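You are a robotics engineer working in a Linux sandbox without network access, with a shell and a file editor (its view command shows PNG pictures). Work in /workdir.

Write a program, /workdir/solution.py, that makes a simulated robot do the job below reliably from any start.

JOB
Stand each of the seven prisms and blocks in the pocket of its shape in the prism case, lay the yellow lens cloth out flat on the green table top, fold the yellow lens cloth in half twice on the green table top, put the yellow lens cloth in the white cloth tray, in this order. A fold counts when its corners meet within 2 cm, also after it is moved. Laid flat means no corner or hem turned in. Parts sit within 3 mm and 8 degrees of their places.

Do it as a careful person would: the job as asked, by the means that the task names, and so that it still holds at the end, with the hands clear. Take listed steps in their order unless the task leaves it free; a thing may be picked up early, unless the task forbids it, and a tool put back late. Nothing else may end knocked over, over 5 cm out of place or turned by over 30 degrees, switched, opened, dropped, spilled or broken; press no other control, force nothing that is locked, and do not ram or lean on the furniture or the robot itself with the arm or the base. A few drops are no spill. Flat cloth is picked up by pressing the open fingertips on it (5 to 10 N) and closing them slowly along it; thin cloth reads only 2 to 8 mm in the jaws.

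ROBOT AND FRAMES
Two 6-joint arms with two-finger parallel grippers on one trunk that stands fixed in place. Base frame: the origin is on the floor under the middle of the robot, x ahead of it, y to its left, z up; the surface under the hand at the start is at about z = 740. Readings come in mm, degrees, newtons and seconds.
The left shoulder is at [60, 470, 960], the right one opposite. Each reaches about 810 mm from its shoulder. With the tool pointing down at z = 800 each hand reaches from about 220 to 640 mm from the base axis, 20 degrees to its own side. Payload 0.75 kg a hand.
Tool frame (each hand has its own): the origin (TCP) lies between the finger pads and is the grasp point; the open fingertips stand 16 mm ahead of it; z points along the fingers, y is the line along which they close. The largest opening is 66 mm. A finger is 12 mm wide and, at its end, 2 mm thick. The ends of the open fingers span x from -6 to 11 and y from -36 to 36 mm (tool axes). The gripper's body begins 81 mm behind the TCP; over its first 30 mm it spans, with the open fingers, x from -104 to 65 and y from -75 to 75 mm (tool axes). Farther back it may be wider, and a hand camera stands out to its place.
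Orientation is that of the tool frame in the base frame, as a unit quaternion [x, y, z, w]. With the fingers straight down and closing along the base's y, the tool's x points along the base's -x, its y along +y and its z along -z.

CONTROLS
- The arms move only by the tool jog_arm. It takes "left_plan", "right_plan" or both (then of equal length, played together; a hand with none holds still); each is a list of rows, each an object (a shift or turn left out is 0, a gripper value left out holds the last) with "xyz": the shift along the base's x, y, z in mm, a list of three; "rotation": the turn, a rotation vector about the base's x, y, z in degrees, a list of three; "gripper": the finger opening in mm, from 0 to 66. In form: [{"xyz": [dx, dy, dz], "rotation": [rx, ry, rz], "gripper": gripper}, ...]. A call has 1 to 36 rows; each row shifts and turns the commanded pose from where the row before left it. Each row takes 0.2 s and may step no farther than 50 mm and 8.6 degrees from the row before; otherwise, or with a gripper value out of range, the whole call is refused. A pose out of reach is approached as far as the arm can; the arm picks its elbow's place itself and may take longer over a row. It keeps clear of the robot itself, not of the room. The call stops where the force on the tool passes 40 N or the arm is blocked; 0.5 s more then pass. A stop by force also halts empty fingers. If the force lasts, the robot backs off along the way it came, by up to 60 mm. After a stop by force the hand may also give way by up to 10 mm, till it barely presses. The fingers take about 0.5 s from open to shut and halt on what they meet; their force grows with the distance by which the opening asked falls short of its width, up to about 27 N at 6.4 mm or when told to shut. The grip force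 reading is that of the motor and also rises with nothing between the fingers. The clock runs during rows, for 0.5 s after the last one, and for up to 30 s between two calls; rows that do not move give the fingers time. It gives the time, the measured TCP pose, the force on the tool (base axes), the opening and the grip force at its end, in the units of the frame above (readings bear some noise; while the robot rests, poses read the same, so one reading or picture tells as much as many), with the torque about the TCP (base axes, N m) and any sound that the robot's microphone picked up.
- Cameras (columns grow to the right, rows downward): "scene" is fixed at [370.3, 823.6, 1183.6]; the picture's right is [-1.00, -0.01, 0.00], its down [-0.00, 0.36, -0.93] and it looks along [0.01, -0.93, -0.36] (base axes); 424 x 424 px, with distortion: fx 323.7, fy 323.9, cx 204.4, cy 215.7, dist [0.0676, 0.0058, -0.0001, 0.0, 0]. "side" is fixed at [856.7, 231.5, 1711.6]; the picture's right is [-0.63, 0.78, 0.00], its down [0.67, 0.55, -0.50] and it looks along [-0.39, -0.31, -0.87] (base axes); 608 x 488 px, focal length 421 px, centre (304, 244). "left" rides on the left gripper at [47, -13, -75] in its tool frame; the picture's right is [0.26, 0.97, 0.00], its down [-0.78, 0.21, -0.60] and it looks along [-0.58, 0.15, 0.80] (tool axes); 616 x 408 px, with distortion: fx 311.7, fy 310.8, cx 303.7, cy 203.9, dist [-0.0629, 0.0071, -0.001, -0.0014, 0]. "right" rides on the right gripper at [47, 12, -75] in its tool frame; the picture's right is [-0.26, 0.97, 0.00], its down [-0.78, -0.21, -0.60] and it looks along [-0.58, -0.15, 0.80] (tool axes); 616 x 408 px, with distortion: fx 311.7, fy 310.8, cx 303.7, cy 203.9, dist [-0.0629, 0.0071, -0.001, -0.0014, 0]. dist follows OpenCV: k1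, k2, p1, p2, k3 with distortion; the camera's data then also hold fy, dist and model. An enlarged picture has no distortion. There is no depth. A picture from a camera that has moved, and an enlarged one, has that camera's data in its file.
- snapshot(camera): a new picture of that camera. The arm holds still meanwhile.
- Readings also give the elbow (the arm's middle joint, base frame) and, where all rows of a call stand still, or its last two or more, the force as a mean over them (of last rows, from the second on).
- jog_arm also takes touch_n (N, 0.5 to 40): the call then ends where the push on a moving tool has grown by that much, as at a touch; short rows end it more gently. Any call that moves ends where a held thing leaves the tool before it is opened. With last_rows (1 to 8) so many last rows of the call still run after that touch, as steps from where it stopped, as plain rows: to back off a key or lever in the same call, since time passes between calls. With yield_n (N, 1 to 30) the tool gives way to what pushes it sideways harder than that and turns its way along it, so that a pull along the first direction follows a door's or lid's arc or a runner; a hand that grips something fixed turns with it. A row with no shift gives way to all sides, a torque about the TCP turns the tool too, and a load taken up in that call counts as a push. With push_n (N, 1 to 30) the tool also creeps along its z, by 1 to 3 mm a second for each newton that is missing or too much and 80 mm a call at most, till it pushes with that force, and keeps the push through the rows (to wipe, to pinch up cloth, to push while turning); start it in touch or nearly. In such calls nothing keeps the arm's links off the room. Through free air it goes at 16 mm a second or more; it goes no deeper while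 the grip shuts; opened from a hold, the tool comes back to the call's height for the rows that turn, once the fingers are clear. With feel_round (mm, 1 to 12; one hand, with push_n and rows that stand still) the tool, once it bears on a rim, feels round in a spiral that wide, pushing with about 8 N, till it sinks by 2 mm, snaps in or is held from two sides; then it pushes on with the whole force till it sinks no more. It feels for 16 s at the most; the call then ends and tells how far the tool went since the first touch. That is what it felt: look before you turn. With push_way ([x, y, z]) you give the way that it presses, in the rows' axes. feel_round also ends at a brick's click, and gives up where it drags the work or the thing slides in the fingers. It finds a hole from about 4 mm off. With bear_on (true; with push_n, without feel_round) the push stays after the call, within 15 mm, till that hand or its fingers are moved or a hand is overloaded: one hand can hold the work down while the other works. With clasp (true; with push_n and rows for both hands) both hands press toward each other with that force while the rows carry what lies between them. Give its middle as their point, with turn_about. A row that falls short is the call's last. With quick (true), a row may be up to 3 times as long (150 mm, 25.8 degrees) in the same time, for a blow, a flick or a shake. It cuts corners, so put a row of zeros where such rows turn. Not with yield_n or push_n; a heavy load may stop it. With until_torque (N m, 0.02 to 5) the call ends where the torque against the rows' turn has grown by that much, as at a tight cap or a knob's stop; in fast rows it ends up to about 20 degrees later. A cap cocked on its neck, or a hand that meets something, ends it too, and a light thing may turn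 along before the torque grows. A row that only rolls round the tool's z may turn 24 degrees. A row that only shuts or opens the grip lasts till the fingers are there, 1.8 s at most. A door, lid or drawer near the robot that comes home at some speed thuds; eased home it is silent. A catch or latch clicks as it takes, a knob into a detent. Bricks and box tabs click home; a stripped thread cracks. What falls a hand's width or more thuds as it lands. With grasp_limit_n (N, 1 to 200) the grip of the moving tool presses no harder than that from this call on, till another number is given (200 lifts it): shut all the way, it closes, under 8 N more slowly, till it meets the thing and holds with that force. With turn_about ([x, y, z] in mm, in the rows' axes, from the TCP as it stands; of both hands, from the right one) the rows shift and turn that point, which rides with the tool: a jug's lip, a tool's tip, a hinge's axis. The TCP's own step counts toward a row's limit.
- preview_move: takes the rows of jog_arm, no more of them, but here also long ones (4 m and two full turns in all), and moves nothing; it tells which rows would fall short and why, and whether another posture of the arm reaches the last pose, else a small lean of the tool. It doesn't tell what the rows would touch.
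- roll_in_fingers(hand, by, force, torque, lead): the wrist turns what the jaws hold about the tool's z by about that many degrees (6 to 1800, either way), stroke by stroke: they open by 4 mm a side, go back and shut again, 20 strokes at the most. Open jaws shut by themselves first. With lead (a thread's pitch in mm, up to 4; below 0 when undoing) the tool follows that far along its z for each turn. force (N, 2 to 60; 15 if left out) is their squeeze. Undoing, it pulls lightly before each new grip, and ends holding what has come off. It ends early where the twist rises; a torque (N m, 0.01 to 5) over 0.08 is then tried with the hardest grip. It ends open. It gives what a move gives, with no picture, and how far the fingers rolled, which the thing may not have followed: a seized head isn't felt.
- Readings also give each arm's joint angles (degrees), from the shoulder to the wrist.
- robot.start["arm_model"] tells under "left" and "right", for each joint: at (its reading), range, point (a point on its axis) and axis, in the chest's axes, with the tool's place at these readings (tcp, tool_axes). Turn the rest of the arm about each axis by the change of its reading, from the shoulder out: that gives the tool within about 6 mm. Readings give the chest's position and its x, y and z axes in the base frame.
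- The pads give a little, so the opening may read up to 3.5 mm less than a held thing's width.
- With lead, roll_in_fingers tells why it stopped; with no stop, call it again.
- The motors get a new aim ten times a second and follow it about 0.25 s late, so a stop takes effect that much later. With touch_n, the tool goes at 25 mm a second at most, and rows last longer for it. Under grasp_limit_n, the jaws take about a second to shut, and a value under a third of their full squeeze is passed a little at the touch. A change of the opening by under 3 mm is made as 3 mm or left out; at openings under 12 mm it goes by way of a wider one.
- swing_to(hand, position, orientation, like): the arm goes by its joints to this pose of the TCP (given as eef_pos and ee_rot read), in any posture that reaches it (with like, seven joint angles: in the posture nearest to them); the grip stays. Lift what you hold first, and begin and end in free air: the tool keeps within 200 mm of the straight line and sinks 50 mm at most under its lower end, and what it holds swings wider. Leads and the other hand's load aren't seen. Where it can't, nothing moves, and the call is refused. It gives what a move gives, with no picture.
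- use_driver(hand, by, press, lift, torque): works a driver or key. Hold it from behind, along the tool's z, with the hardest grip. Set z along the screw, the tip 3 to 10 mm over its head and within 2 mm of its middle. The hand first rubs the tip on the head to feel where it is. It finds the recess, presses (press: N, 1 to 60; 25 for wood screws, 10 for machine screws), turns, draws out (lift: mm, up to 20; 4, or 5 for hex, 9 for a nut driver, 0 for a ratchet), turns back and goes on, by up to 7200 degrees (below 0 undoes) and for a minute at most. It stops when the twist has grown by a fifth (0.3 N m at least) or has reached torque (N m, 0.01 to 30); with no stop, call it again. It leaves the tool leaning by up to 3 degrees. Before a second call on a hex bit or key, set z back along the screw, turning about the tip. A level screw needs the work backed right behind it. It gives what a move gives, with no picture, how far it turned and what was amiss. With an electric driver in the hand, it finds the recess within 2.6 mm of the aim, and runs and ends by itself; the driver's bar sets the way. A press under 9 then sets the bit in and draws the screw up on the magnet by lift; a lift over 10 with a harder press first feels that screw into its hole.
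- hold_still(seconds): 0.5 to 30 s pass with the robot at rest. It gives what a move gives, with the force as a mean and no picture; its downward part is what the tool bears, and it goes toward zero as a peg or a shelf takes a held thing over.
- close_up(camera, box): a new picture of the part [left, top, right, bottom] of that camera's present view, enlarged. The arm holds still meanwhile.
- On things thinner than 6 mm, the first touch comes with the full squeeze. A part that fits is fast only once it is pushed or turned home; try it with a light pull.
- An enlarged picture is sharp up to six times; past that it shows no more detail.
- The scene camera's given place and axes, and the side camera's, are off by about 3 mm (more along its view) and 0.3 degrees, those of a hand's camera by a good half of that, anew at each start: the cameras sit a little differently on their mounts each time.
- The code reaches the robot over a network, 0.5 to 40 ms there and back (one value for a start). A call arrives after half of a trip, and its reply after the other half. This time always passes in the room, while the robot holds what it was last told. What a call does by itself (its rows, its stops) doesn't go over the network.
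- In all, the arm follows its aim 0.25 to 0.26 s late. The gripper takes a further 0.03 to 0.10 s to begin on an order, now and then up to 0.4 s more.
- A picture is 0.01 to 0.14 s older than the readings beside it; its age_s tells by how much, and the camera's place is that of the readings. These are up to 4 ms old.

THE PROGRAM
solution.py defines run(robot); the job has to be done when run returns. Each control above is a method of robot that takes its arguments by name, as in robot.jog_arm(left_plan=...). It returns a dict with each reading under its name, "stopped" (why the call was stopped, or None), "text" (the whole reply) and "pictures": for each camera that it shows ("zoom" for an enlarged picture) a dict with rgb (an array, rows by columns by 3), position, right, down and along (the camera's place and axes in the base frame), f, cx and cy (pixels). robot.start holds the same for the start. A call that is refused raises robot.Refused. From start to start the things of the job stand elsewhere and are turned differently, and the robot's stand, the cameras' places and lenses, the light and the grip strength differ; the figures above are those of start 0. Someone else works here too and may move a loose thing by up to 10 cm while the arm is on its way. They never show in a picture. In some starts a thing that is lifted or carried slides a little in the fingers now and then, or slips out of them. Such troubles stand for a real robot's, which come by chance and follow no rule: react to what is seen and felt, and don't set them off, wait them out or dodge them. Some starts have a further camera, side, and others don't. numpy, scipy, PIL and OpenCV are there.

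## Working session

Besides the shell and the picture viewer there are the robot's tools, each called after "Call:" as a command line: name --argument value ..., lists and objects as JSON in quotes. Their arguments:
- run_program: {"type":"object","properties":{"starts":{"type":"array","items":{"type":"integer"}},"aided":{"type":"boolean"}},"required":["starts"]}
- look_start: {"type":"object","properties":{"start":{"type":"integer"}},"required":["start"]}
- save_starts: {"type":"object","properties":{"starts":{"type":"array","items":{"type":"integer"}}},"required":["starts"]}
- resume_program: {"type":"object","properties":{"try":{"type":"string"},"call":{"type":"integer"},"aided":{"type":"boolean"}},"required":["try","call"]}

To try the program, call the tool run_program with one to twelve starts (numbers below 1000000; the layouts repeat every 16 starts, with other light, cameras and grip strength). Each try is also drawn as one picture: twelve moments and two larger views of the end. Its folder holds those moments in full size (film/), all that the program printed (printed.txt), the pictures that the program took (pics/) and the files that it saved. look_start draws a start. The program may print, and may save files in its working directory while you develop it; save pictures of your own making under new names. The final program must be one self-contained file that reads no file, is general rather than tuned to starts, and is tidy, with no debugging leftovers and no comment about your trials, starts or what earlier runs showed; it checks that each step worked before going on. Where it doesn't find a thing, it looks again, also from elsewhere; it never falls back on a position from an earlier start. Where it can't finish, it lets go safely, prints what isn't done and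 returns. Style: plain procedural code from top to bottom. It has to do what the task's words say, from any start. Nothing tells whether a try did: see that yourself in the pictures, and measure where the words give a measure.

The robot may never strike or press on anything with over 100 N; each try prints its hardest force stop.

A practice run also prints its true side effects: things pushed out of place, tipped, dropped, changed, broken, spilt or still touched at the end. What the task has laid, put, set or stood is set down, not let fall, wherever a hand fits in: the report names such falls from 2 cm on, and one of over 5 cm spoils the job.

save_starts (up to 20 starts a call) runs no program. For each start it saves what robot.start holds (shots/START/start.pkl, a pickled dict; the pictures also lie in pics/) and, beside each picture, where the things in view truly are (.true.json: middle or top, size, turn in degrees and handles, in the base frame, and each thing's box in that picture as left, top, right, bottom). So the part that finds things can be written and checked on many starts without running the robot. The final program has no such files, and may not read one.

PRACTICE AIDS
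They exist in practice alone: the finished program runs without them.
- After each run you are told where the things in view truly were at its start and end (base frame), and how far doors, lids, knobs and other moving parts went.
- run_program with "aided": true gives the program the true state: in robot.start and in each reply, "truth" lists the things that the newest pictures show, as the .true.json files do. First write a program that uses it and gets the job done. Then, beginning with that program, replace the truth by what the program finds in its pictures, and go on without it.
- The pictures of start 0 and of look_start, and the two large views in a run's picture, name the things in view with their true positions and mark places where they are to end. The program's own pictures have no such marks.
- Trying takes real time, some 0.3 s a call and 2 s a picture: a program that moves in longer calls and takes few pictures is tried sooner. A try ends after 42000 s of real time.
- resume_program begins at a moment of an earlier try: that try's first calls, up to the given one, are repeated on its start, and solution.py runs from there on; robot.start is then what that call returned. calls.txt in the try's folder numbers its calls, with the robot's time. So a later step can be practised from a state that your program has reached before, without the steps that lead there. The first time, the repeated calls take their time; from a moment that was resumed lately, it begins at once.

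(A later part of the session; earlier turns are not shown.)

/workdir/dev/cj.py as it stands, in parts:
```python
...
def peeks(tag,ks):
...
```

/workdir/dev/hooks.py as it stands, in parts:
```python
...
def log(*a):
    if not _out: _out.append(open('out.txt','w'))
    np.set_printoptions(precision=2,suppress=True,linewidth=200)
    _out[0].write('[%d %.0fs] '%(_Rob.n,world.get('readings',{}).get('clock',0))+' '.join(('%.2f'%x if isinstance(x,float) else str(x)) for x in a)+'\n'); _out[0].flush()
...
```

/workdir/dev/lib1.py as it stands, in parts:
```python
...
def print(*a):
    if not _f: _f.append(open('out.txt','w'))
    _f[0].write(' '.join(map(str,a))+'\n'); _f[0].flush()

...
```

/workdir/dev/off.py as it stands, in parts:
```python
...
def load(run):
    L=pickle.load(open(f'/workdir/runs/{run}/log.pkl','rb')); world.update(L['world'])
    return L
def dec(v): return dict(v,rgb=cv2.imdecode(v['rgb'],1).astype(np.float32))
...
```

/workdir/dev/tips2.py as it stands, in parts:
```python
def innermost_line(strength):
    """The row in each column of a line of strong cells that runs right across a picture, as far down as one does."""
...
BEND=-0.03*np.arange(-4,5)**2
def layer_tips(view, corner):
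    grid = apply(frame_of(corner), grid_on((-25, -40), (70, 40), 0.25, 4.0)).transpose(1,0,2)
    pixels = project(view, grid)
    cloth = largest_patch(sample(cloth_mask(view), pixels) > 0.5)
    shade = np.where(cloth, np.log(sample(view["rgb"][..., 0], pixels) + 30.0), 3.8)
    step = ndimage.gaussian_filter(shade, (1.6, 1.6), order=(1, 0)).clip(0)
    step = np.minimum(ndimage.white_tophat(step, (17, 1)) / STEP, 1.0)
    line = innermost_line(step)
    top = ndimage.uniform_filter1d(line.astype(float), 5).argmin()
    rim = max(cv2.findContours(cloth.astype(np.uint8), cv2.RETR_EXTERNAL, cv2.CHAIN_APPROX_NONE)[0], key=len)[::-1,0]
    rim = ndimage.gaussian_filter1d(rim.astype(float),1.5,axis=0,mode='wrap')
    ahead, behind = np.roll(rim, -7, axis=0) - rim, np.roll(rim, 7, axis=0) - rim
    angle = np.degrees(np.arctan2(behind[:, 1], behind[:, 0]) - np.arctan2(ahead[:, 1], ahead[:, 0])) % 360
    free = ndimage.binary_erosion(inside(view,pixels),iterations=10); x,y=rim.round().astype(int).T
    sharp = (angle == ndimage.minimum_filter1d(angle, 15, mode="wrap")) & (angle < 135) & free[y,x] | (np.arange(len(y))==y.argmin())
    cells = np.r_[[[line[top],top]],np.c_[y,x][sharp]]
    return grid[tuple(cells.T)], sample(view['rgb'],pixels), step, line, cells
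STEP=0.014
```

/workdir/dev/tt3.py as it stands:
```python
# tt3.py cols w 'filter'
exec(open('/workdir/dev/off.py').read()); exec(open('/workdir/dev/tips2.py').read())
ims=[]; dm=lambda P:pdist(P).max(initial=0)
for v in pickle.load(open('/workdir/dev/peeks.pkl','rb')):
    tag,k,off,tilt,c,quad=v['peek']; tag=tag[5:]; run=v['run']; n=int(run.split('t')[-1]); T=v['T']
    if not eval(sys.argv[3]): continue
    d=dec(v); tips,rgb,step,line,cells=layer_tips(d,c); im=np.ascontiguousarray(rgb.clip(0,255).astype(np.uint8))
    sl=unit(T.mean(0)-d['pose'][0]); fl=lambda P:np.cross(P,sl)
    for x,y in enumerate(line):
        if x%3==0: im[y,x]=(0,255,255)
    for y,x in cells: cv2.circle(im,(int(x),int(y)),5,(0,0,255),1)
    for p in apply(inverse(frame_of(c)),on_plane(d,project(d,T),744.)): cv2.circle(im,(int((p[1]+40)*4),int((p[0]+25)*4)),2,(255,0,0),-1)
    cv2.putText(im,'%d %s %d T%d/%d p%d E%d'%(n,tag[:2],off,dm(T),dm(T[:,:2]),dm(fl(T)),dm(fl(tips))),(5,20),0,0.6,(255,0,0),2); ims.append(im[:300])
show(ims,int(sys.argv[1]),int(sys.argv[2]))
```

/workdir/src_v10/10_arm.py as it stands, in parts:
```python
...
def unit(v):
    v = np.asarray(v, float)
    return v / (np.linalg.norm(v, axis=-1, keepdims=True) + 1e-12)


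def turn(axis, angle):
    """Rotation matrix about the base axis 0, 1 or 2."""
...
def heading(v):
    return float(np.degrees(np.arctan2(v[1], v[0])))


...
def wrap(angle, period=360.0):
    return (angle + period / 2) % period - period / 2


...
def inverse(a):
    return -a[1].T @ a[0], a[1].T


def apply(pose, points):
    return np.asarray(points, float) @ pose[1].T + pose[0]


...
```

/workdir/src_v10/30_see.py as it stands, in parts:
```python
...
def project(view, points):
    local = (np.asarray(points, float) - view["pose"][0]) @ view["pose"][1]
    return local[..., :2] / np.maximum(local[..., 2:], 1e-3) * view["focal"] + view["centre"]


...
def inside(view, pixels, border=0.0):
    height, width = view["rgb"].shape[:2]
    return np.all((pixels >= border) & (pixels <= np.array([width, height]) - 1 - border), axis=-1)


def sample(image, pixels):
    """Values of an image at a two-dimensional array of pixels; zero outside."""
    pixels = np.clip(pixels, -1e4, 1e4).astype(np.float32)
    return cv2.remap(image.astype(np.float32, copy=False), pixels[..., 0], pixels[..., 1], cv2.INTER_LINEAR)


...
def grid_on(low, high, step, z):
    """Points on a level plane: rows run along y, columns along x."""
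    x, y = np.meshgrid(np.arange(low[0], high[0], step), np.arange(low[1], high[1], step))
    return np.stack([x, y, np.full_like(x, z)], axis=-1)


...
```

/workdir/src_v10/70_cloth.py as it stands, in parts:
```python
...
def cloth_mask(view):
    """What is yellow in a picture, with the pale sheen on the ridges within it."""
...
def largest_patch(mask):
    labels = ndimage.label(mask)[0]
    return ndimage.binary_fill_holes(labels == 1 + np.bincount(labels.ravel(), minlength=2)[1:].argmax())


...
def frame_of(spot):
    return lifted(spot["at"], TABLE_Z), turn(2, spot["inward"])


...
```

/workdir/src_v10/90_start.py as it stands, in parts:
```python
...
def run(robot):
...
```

View /workdir/v/a.png

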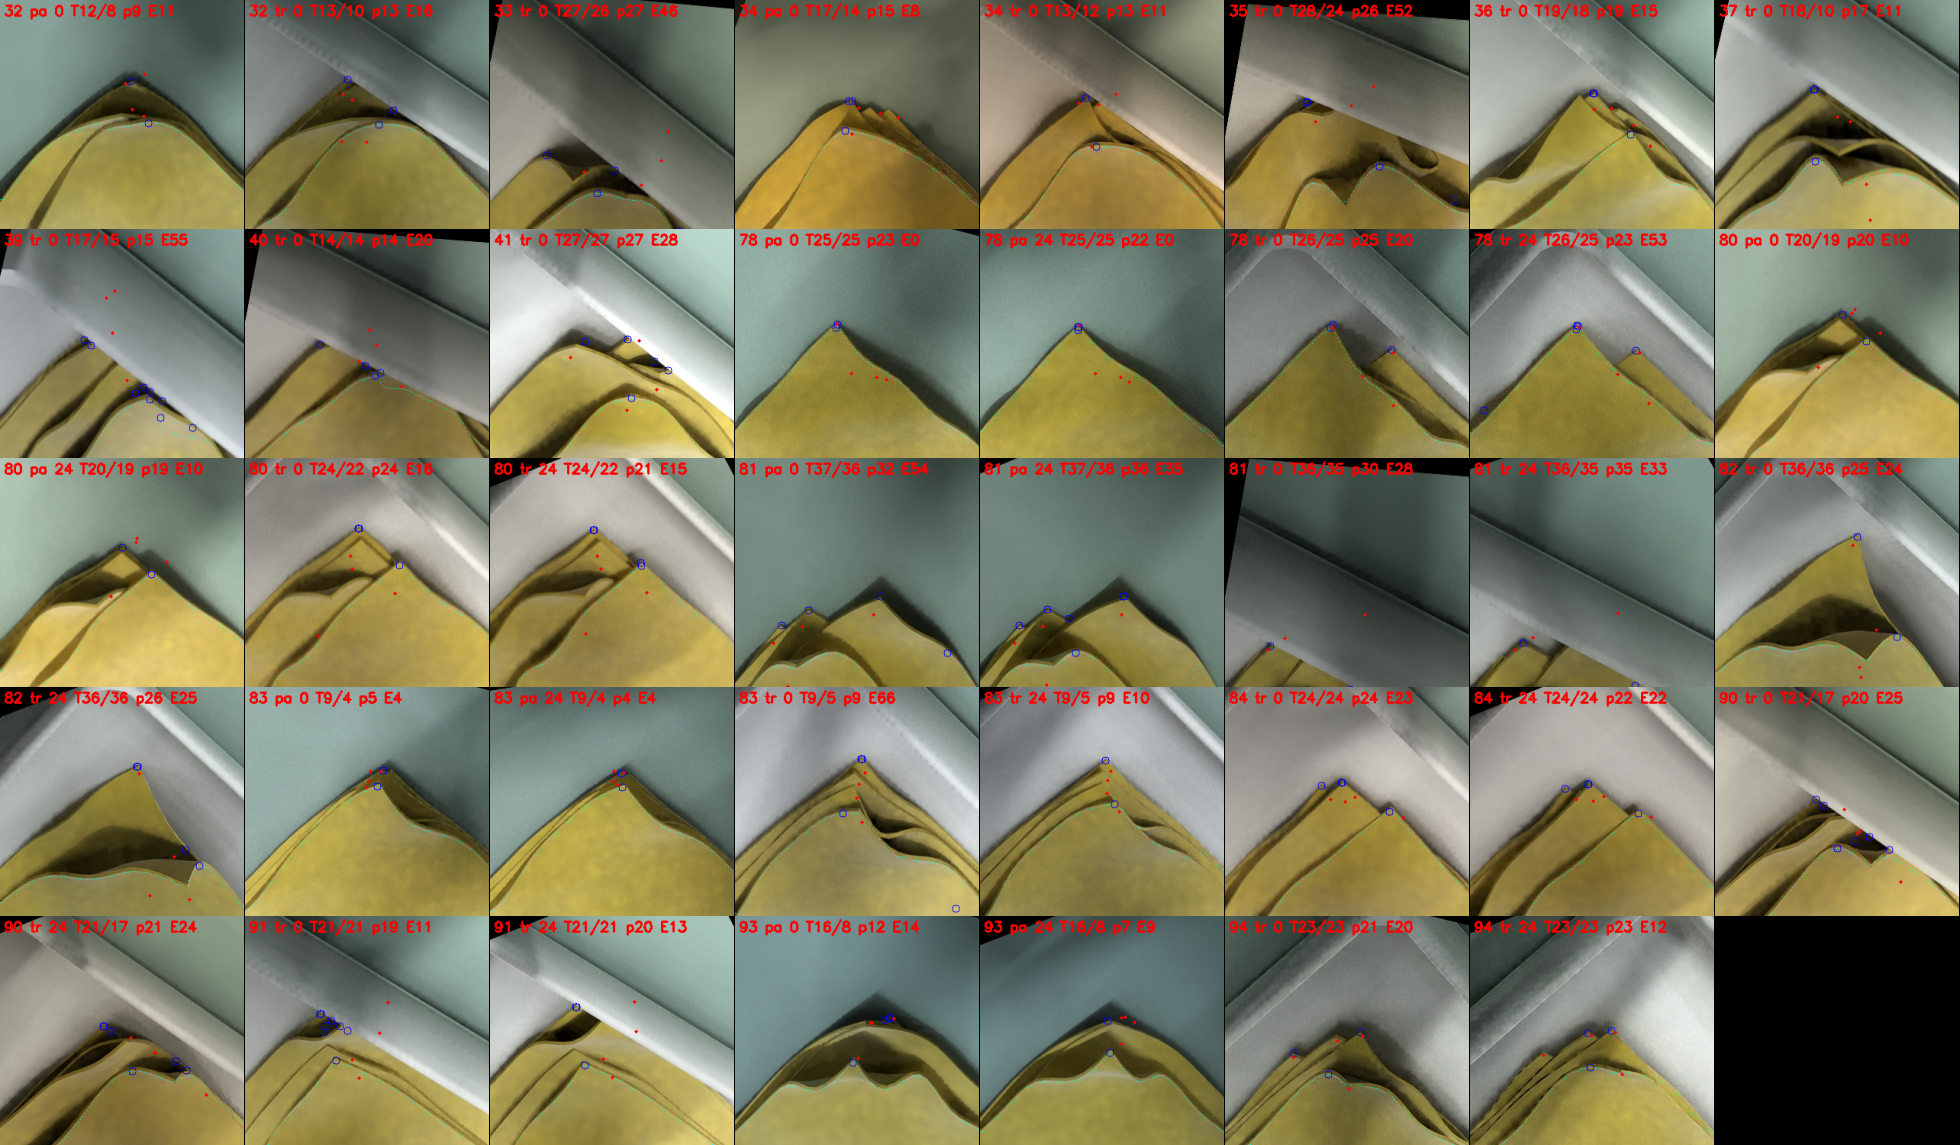

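```bash
cd /workdir && python3 - <<'E'
s=open('dev/tips2.py').read()
a=s.index("def layer_tips")
s=s[:a]+'''def layer_tips(view, corner):
    grid = apply(frame_of(corner), grid_on((-30, -40), (65, 40), 0.25, 4.0)).transpose(1,0,2)
    pixels = project(view, grid)
    r, _, b = np.log(np.moveaxis(sample(view["rgb"], pixels), -1, 0) + 20.0)
    tint, rough, seen = cv2.GaussianBlur(r - b, (0, 0), 1.2), sample(cloth_mask(view), pixels) > 0.5, inside(view, pixels, 12.0)
    cloth = largest_patch(tint > (np.median(tint[rough]) + np.median(tint[seen & ~rough])) / 2)
    step = ndimage.gaussian_filter(np.where(cloth | rough, r, 3.5), 1.6, order=(1, 0)).clip(0)
    step = np.minimum(ndimage.white_tophat(step, (17, 1)) / STEP, 1.0)*seen
    line = innermost_line(step**2)
    top = ndimage.uniform_filter1d(line.astype(float), 5).argmin()
    rim = max(cv2.findContours(cloth.astype(np.uint8), cv2.RETR_EXTERNAL, cv2.CHAIN_APPROX_NONE)[0], key=len)[::-1,0]
    rim = ndimage.gaussian_filter1d(rim.astype(float),1.5,axis=0,mode='wrap')
    ahead, behind = np.roll(rim, -8, axis=0) - rim, np.roll(rim, 8, axis=0) - rim
    angle = np.degrees(np.arctan2(behind[:, 1], behind[:, 0]) - np.arctan2(ahead[:, 1], ahead[:, 0])) % 360
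    free = ndimage.binary_erosion(seen,iterations=6); x,y=rim.round().astype(int).T
    sharp = (angle == ndimage.minimum_filter1d(angle, 15, mode="wrap")) & (angle < 140) & free[y,x] & (y<y.min()+100) | (np.arange(len(y))==y.argmin())
    cells = np.r_[[[line[top],top]],np.c_[y,x][sharp]]
    return grid[tuple(cells.T)], sample(view['rgb'],pixels), step, line, cells
STEP=0.012
'''
open('dev/tips2.py','w').write(s)
E
python3 dev/tt3.py 8 245 'tag!="strip" and (tilt==8 or off in (-45,45) and n<38)'
```

```text
(no output)
```

View /workdir/v/a.png

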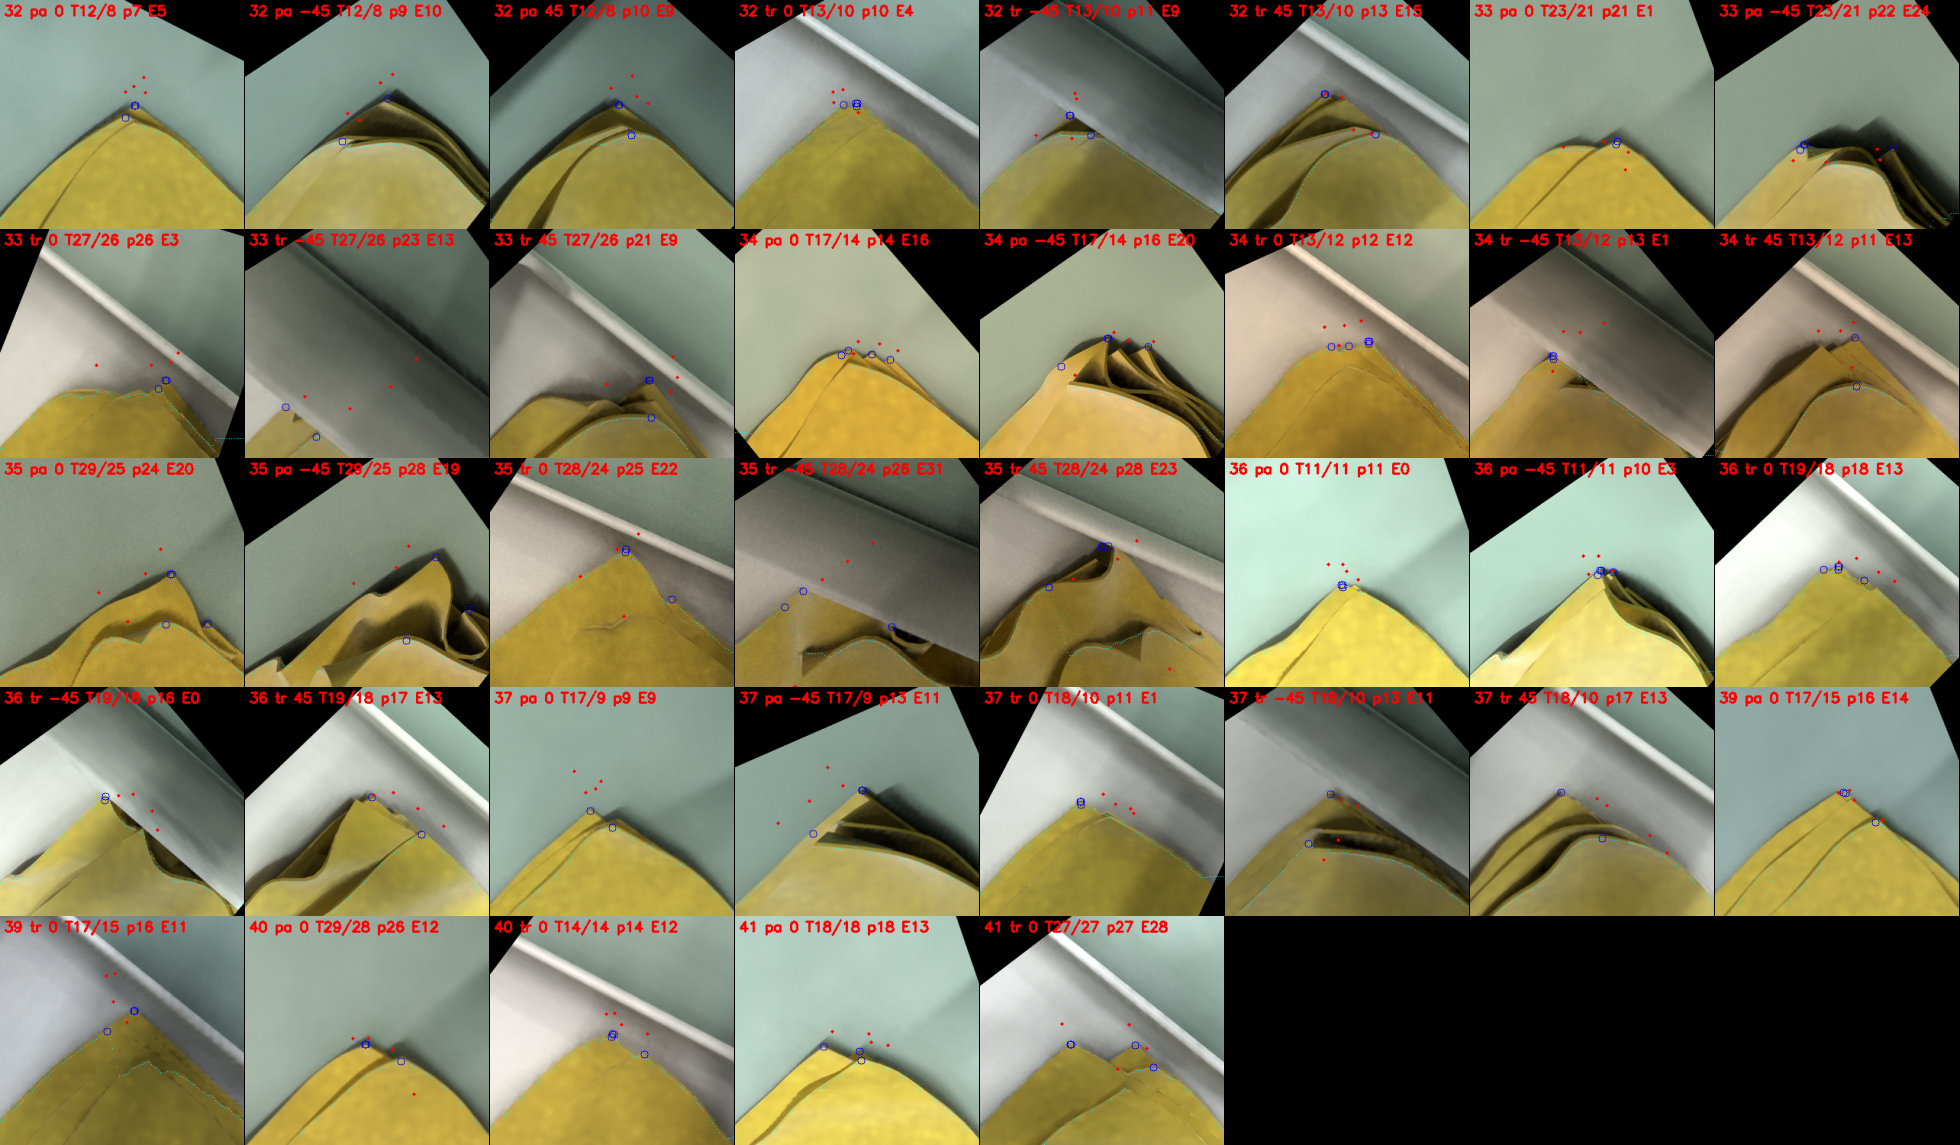

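```bash
cd /workdir && python3 - <<'E'
s=open('dev/tips2.py').read()
s=s.replace(" | (np.arange(len(y))==y.argmin())","\n    sharp[[(y + slope * x).argmin() for slope in (-SL, 0.0, SL)]] = True")+"SL=0.45\n"
open('dev/tips2.py','w').write(s)
E
cat > dev/tt4.py <<'E'
exec(open('/workdir/dev/off.py').read()); exec(open('/workdir/dev/tips2.py').read()); exec(sys.argv[2] if len(sys.argv)>2 else '')
dm=lambda P:pdist(P).max(initial=0); G={}
for v in pickle.load(open('/workdir/dev/peeks.pkl','rb')):
    tag,k,off,tilt,c,quad=v['peek']; tag=tag[5:]; run=v['run']; n=int(run.split('t')[-1]); T=v['T']
    if not eval(sys.argv[1]): continue
    d=dec(v); tips=layer_tips(d,c)[0]; sl=unit(T.mean(0)-d['pose'][0])
    G.setdefault((n,tag,k,round(c['at'][0])),[round(dm(T)),round(dm(T[:,:2])),{}])[2]['top' if tilt<10 else off]=round(dm(np.cross(tips,sl)))
for k,g in sorted(G.items(),key=lambda x:x[1][0]): print(*k[:3],g[0],g[1],'max',max(g[2].values()),g[2])
E
python3 dev/tt4.py 'tag!="strip"' SL=0.5; python3 dev/tt4.py 'tag=="strip"' SL=0.5
```

```text
83 packet 0 9 4 max 6 {0: 6, 24: 5}
83 tray 0 10 5 max 13 {0: 13, 24: 11}
36 packet 3 11 11 max 5 {'top': 5, -45: 4}
32 packet 3 13 8 max 15 {'top': 5, -45: 12, 0: 15, 45: 9}
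32 tray 1 13 10 max 17 {'top': 5, -45: 10, 0: 17, 45: 15}
34 tray 1 13 12 max 22 {'top': 22, -45: 1, 0: 15, 45: 16}
40 tray 1 15 14 max 22 {'top': 22, -45: 1, 0: 20, 45: 15}
93 packet 0 16 8 max 31 {0: 31, 24: 27}
34 packet 3 17 15 max 23 {'top': 23, -45: 21, 0: 21}
37 packet 3 17 9 max 11 {'top': 11, -45: 11}
39 packet 3 17 16 max 16 {'top': 16, -45: 13}
39 tray 1 17 16 max 24 {'top': 11, -45: 1, 0: 24, 45: 16}
37 tray 1 18 10 max 13 {'top': 10, -45: 12, 0: 12, 45: 13}
36 tray 1 19 18 max 20 {'top': 14, -45: 1, 0: 20, 45: 18}
41 packet 3 19 19 max 16 {'top': 14, -45: 16}
80 packet 0 21 19 max 11 {0: 11, 24: 11}
90 tray 0 21 17 max 26 {0: 26, 24: 13}
91 tray 0 22 21 max 14 {0: 12, 24: 14}
33 packet 3 23 22 max 25 {'top': 24, -45: 25}
80 tray 0 24 22 max 16 {0: 16, 24: 16}
84 tray 0 24 24 max 24 {0: 24, 24: 22}
94 tray 0 24 24 max 39 {0: 39, 24: 24}
78 packet 0 25 25 max 1 {0: 1, 24: 1}
78 tray 0 26 25 max 22 {0: 22, 24: 19}
33 tray 1 27 26 max 37 {'top': 37, -45: 14, 0: 21, 45: 35}
35 tray 1 28 24 max 58 {'top': 23, -45: 58, 0: 54, 45: 25}
41 tray 1 28 28 max 32 {'top': 28, -45: 24, 0: 26, 45: 32}
35 packet 3 29 25 max 33 {'top': 33, -45: 20}
40 packet 3 29 28 max 19 {'top': 19, -45: 12}
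81 tray 0 36 36 max 30 {0: 28, 24: 30}
82 tray 0 36 36 max 27 {0: 27, 24: 27}
81 packet 0 37 37 max 54 {0: 49, 24: 54}
32 strip 2 2 1 max 3 {'top': 2, -45: 3, 0: 3, 45: 2}
40 strip 2 2 2 max 3 {'top': 3, -45: 3, 0: 2, 45: 2}
37 strip 2 3 3 max 4 {'top': 1, -45: 4, 0: 4, 45: 4}
39 strip 3 3 2 max 17 {'top': 2, -45: 17}
36 strip 3 6 5 max 32 {'top': 1, -45: 32}
37 strip 3 6 6 max 3 {'top': 1, -45: 3}
33 strip 3 7 3 max 5 {'top': 1, -45: 5, 0: 3, 45: 4}
34 strip 2 7 7 max 14 {'top': 7, -45: 7, 0: 7, 45: 14}
34 strip 3 7 6 max 7 {'top': 7, -45: 7, 0: 7, 45: 5}
36 strip 2 7 1 max 9 {'top': 2, -45: 8, 0: 7, 45: 9}
41 strip 2 7 7 max 8 {'top': 8, -45: 7, 45: 7}
33 strip 2 8 8 max 7 {'top': 1, -45: 1, 45: 7}
38 strip 3 9 9 max 3 {'top': 1, -45: 3}
39 strip 2 9 3 max 9 {'top': 5, -45: 8, 0: 7, 45: 9}
32 strip 3 10 9 max 11 {'top': 10, -45: 6, 0: 9, 45: 11}
38 strip 2 10 8 max 19 {'top': 1, -45: 10, 0: 9, 45: 19}
35 strip 3 11 10 max 11 {'top': 2, -45: 7, 0: 11, 45: 2}
41 strip 3 16 12 max 17 {'top': 1, -45: 17, 0: 12, 45: 15}
40 strip 3 20 20 max 16 {'top': 13, -45: 16}
35 strip 2 32 32 max 32 {'top': 31, -45: 32, 0: 29, 45: 21}
```

```bash
cd /workdir && python3 dev/tt4.py 'tag!="strip" and not (tag=="tray" and off==-45)' SL=0.3; sed -n '/^def pointing/,/^def /p;/^def posture_for/,/^def /p' src/10_arm.py; sed -n '/^def settle/,$p' src/20_move.py
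```

```text
83 packet 0 9 4 max 6 {0: 6, 24: 5}
83 tray 0 10 5 max 13 {0: 13, 24: 11}
36 packet 3 11 11 max 5 {'top': 5, -45: 4}
32 packet 3 13 8 max 12 {'top': 5, -45: 11, 0: 12, 45: 9}
32 tray 1 13 10 max 17 {'top': 5, 0: 17, 45: 15}
34 tray 1 13 12 max 13 {'top': 13, 0: 13, 45: 13}
40 tray 1 15 14 max 20 {'top': 15, 0: 20, 45: 15}
93 packet 0 16 8 max 15 {0: 15, 24: 10}
34 packet 3 17 15 max 21 {'top': 18, -45: 21, 0: 15}
37 packet 3 17 9 max 11 {'top': 9, -45: 11}
39 packet 3 17 16 max 16 {'top': 16, -45: 13}
39 tray 1 17 16 max 24 {'top': 11, 0: 24, 45: 16}
37 tray 1 18 10 max 13 {'top': 1, 0: 12, 45: 13}
36 tray 1 19 18 max 19 {'top': 14, 0: 19, 45: 17}
41 packet 3 19 19 max 16 {'top': 13, -45: 16}
80 packet 0 21 19 max 11 {0: 11, 24: 11}
90 tray 0 21 17 max 26 {0: 26, 24: 12}
91 tray 0 22 21 max 14 {0: 12, 24: 14}
33 packet 3 23 22 max 25 {'top': 20, -45: 25}
80 tray 0 24 22 max 16 {0: 16, 24: 16}
84 tray 0 24 24 max 24 {0: 24, 24: 22}
94 tray 0 24 24 max 39 {0: 39, 24: 24}
78 packet 0 25 25 max 1 {0: 1, 24: 1}
78 tray 0 26 25 max 21 {0: 21, 24: 18}
33 tray 1 27 26 max 33 {'top': 33, 0: 18, 45: 32}
35 tray 1 28 24 max 27 {'top': 23, 0: 27, 45: 24}
41 tray 1 28 28 max 29 {'top': 28, 0: 24, 45: 29}
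35 packet 3 29 25 max 20 {'top': 20, -45: 20}
40 packet 3 29 28 max 13 {'top': 13, -45: 12}
81 tray 0 36 36 max 29 {0: 28, 24: 29}
82 tray 0 36 36 max 25 {0: 25, 24: 25}
81 packet 0 37 37 max 54 {0: 49, 24: 54}
def pointing(yaw, lean=0.0):
    """Fingers down, leaning by `lean` toward the heading `yaw`, and closing across that heading."""
    return turn(2, yaw) @ turn(1, 180.0 - lean)


def compose(a, b):
def posture_for(hand, pose, margin=2.0):
    """Joints for a pose with the wrist bent the usual way and clear of its straight position; else None."""
    q = joints_for(hand, pose, USUAL_WRIST, margin)
    return q if q is not None and q[4] > 14.0 and abs(q[3]) < 110.0 else None


def tool(hand):
def settle(goals, tolerance=1.0, tries=3):
    """Bring hands to their poses, correcting until they are within `tolerance`."""
    for _ in range(tries):
        off = {hand: [pose] for hand, pose in goals.items()
               if np.max(np.array(gap(tool(hand), pose)) / [1.0, 0.6]) > tolerance}
        if not off or not move(off, speed=15.0):
            break
    return all(gap(tool(hand), pose)[0] < 3.0 * tolerance for hand, pose in goals.items())


def set_grips(grips, rows=1, **options):
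    """Open or shut fingers, evenly over some rows, with the arms at rest."""
    plans = {hand + "_plan": [{"gripper": float(np.clip(g, 0.0, 66.0))}
                              for g in np.linspace(opening(hand), grip, rows + 1)[1:]]
             for hand, grip in grips.items()}
    return take_readings(world["robot"].jog_arm(**plans, **options))


# A finger's sections in the tool frame: z, least and greatest x, and its inner and outer y from the pad.
FINGER = np.array([[-75.0, -25, 23, 5, 28], [-51, -36, 27, 4, 28], [-34, -29, 13, 3, 24], [16, -7, 5.5, 0, 2.5]])
# The rest of the hand as boxes (middle and half size): rail, camera, housing and wrist.
BODY = np.array([[[0, 0, -95], [33, 77, 16]], [[42, 0, -89], [23, 25, 11]],
                 [[-75, 0, -118], [40, 27, 22]], [[0, 0, -175], [42, 45, 65]]], float)


def box_corners(centre, half):
    return np.asarray(centre, float) + np.array(list(itertools.product((-1, 1), repeat=3))) * half


def finger_corners(section, gape, side):
    z, x_low, x_high, y_in, y_out = section
    return np.array([[x, side * (gape / 2 + y), z] for x in (x_low, x_high) for y in (y_in, y_out)])


BODY_CORNERS = np.concatenate([box_corners(*box) for box in BODY])


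def lowest_point(pose, gape=66.0, load=()):
    """Height of the lowest point of the hand and of the points `load` (tool frame) that it carries."""
    fingers = [finger_corners(section, gape, side) for section in FINGER for side in (-1, 1)]
    return apply(pose, np.concatenate([BODY_CORNERS, *fingers, np.reshape(load, (-1, 3))]))[:, 2].min()


def clearance(pose, gape, points):
    """Distance from the hand, with the space between its fingers, to the nearest of some points."""
    local = apply(inverse(pose), np.reshape(points, (-1, 3)))
    x, y, z = local.T
    x_low, x_high, _, y_out = (np.interp(z, FINGER[:, 0], column) for column in FINGER[:, 1:].T)
    beyond = [np.c_[np.maximum(x_low - x, x - x_high), np.abs(y) - gape / 2 - y_out, np.abs(z + 30.0) - 46.0]]
    beyond += [np.abs(local - middle) - half for middle, half in BODY]
    return min(np.linalg.norm(part.clip(0), axis=1).min(initial=np.inf) for part in beyond)


def swing_track(hand, goal, floor, load):
    """Joints from here to the joints `goal`, arched to keep the hand above `floor`; a load is kept at that height."""
    track = np.linspace(world[hand]["q"], goal, 25)
    ends = [lowest_point(tool_at(hand, q), load=load) for q in track[[0, -1]]]
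    for k, way in enumerate(track[1:-1], 1):
        least = min(floor, ends[0] + 25.0 * k, ends[1] + 25.0 * (24 - k))
        most = max(floor, ends[0] - 10.0 * k, ends[1] - 10.0 * (24 - k)) if len(load) else np.inf
        for _ in range(6):
            pose = tool_at(hand, way)
            height = lowest_point(pose, load=load)
            lack = np.clip(height, least, most) - height
            if abs(lack) < 1.0:
                break
            way[1] -= np.degrees(lack / max(np.linalg.norm((pose[0] - world[hand]["shoulder"])[:2]), 250.0))
    return track


def swing(hand, goal, floor=TABLE_Z + 70.0, speed=45.0, grip=None, load=()):
    """Take a hand through free air to the joints `goal`. Tells whether it arrived."""
    for _ in range(2):
        follow(pace({hand: swing_track(hand, goal, floor, load)}, speed), None if grip is None else {hand: [grip]})
        if gap(tool(hand), tool_at(hand, goal))[0] < 15.0 and np.abs(world[hand]["q"] - goal).max() < 25.0:
            return True
    return False
```

```bash
cd /workdir && python3 dev/tt4.py 'tag=="strip"' SL=0.3 | awk '{print $1,$3,$4,$5,$7}' | tr '\n' ';'; cat > dev/tp.py <<'E'
# packet pose in the tray
exec(open('/workdir/dev/off.py').read())
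for r in sorted(sum((glob.glob('/workdir/runs/%s*'%p) for p in sys.argv[1:]),[])):
    run=r.split('/')[-1]; L=load(run)
    for v in L['views']:
        t=v['truth'].get('yellow lens cloth'); tr=v['truth'].get('white cloth tray')
        if v.get('result')=='fold2': t0=tr
        if v.get('result')=='stowed':
            f=(np.array(tr['centre']),turn(2,wrap(tr['yaw'],90.))); Q=apply(inverse(f),np.array(t['corners'])); T=apply(inverse(f),np.array(t['own_corners']))
            print(run[-2:],'tray',f[0][:2],round(wrap(tr['yaw'],90.)),'moved',f[0][:2]-t0['centre'][:2],round(wrap(tr['yaw']-t0['yaw'],90.)),'mid',Q.mean(0)[:2].round(),'tips',T.mean(0)[:2].round(),'turn',round(heading(T.mean(0)-Q.mean(0))-135),'span',Q.min(0)[:2].round(),Q.max(0)[:2].round())
E
python3 dev/tp.py 112
```

```text
32 2 2 1 2;40 2 2 2 2;37 2 3 3 4;39 3 3 2 17;36 3 6 5 32;37 3 6 6 3;33 3 7 3 5;34 2 7 7 13;34 3 7 6 7;36 2 7 1 8;41 2 7 7 8;33 2 8 8 7;38 3 9 9 3;39 2 9 3 9;32 3 10 9 11;38 2 10 8 19;35 3 11 10 8;41 3 16 12 17;40 3 20 20 16;35 2 32 32 32;78 tray [ 345. -534.] -12 moved [0. 0.] 0 mid [ 4. 11.] tips [-49.  80.] turn -7 span [-72. -63.] [85. 79.]
80 tray [ 389. -608.] 6 moved [0. 0.] 0 mid [9. 1.] tips [-56.  71.] turn -2 span [-65. -72.] [85. 74.]
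81 tray [ 362. -430.] -19 moved [0. 0.] 0 mid [23.  2.] tips [-31.  79.] turn -10 span [-58. -75.] [102.  98.]
82 tray [ 384. -577.] 11 moved [0. 0.] 0 mid [8. 4.] tips [-46.  73.] turn -7 span [-70. -74.] [93. 83.]
83 tray [ 357. -421.] -16 moved [0. 0.] 0 mid [15.  2.] tips [-52.  70.] turn 0 span [-57. -73.] [91. 73.]
83 tray [ 357. -421.] -16 moved [0. 0.] 0 mid [18. 21.] tips [-30.  79.] turn -5 span [-70. -71.] [ 97. 102.]
84 tray [ 390. -533.] 6 moved [0. 0.] 0 mid [13. -3.] tips [-50.  66.] turn -3 span [-56. -80.] [89. 69.]
90 tray [ 386. -413.] 7 moved [0. 0.] 0 mid [17.  7.] tips [-30.  86.] turn -14 span [-57. -70.] [101.  87.]
91 tray [ 411. -466.] 14 moved [0. 0.] 0 mid [13. 13.] tips [-39.  88.] turn -10 span [-75. -73.] [101.  99.]
94 tray [ 350. -533.] -11 moved [0. 0.] 0 mid [-2. -9.] tips [-74.  52.] turn 4 span [-71. -92.] [65. 67.]
94 tray [ 351. -534.] -11 moved [0. 0.] 0 mid [13.  3.] tips [-35.  82.] turn -13 span [-66. -79.] [97. 84.]
```

```bash
cd /workdir && sed -i 's/^SL=.*/SL=0.3/' dev/tips2.py && python3 dev/tt3.py 6 260 'tag=="strip" and (k==3 and off==-45 and n in (39,36,38) or k==2 and off==45 and n in(34,38)) or n==94 and off==0'
```

```text
(no output)
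```

View /workdir/v/a.png

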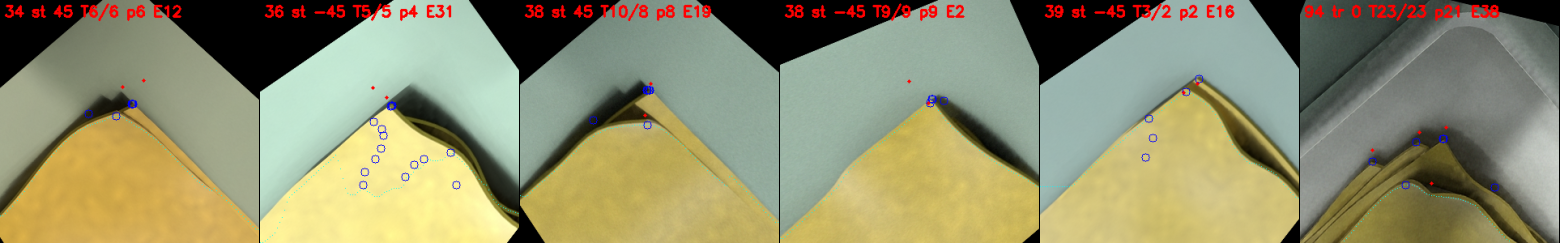

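```bash
cd /workdir && python3 - <<'E'
s=open('dev/tips2.py').read()
a=s.index("def layer_tips")
s=s[:a]+'''def layer_tips(view, corner):
    grid = apply(frame_of(corner), grid_on((-30, -40), (65, 40), 0.25, 4.0)).transpose(1,0,2)
    pixels = project(view, grid)
    r, _, b = np.log(np.moveaxis(sample(view["rgb"], pixels), -1, 0) + 20.0)
    tint, rough, seen = cv2.GaussianBlur(r - b, (0, 0), 1.2), sample(cloth_mask(view), pixels) > 0.5, inside(view, pixels, 12.0)
    cloth = largest_patch((tint > (np.median(tint[rough]) + np.median(tint[seen & ~rough])) / 2) | rough & (r > np.median(r[rough])))
    step = ndimage.gaussian_filter(np.where(cloth | rough, r, 3.5), 1.6, order=(1, 0)).clip(0)
    step = np.minimum(ndimage.white_tophat(step, (17, 1)) / STEP, 1.0)*seen
    line = innermost_line(step**2)
    top = ndimage.uniform_filter1d(line.astype(float), 5).argmin()
    rim = np.where(cloth.any(axis=0), cloth.argmax(axis=0), len(cloth) - 1)
    cells=[(line[top],top)]
    for slope in (-SL,SL):
        cells+=[(rim[x],x) for x in find_peaks(slope*np.arange(len(rim))-rim,prominence=PROM)[0] if rim[x]<rim.min()+100 and seen[rim[x],x]]
    cells=np.array(cells)
    return grid[tuple(cells.T)], sample(view['rgb'],pixels), step, line, cells
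from scipy.signal import find_peaks
STEP=0.012
SL=0.3
PROM=2
'''
open('dev/tips2.py','w').write(s)
E
for o in PROM=2 'PROM=3.5' ; do python3 dev/tt4.py 'tag=="strip"' $o | awk '{print $1,$4,$7}' | tr '\n' ';'; echo; python3 dev/tt4.py 'tag!="strip" and not (tag=="tray" and (off==-45 or off==0 and tilt>10 and n in (32,40,39,36)))' $o | awk '{print $1 substr($2,1,1),$4,$7}' | tr '\n' ';'; echo; done
```

```text
32 2 2;40 2 3;37 3 4;39 3 3;36 6 24;37 6 3;33 7 5;34 7 13;34 7 7;36 7 8;41 7 7;33 8 7;38 9 3;39 9 9;32 10 10;38 10 19;35 11 9;41 16 17;40 20 1;35 32 32;
83p 9 6;83t 10 13;36p 11 5;32p 13 12;32t 13 15;34t 13 14;40t 15 15;93p 16 15;34p 17 21;37p 17 11;39p 17 16;39t 17 16;37t 18 13;36t 19 17;41p 19 16;80p 21 11;90t 21 26;91t 22 14;33p 23 24;80t 24 17;84t 24 24;94t 24 39;78p 25 1;78t 26 21;33t 27 33;35t 28 27;41t 28 29;35p 29 30;40p 29 13;81t 36 29;82t 36 25;81p 37 54;
32 2 2;40 2 3;37 3 4;39 3 3;36 6 24;37 6 3;33 7 5;34 7 13;34 7 7;36 7 8;41 7 7;33 8 7;38 9 3;39 9 9;32 10 10;38 10 19;35 11 9;41 16 17;40 20 1;35 32 32;
83p 9 6;83t 10 13;36p 11 5;32p 13 12;32t 13 15;34t 13 14;40t 15 15;93p 16 15;34p 17 21;37p 17 11;39p 17 16;39t 17 16;37t 18 13;36t 19 17;41p 19 15;80p 21 11;90t 21 26;91t 22 14;33p 23 24;80t 24 17;84t 24 24;94t 24 24;78p 25 1;78t 26 21;33t 27 33;35t 28 27;41t 28 29;35p 29 30;40p 29 13;81t 36 29;82t 36 25;81p 37 54;
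```

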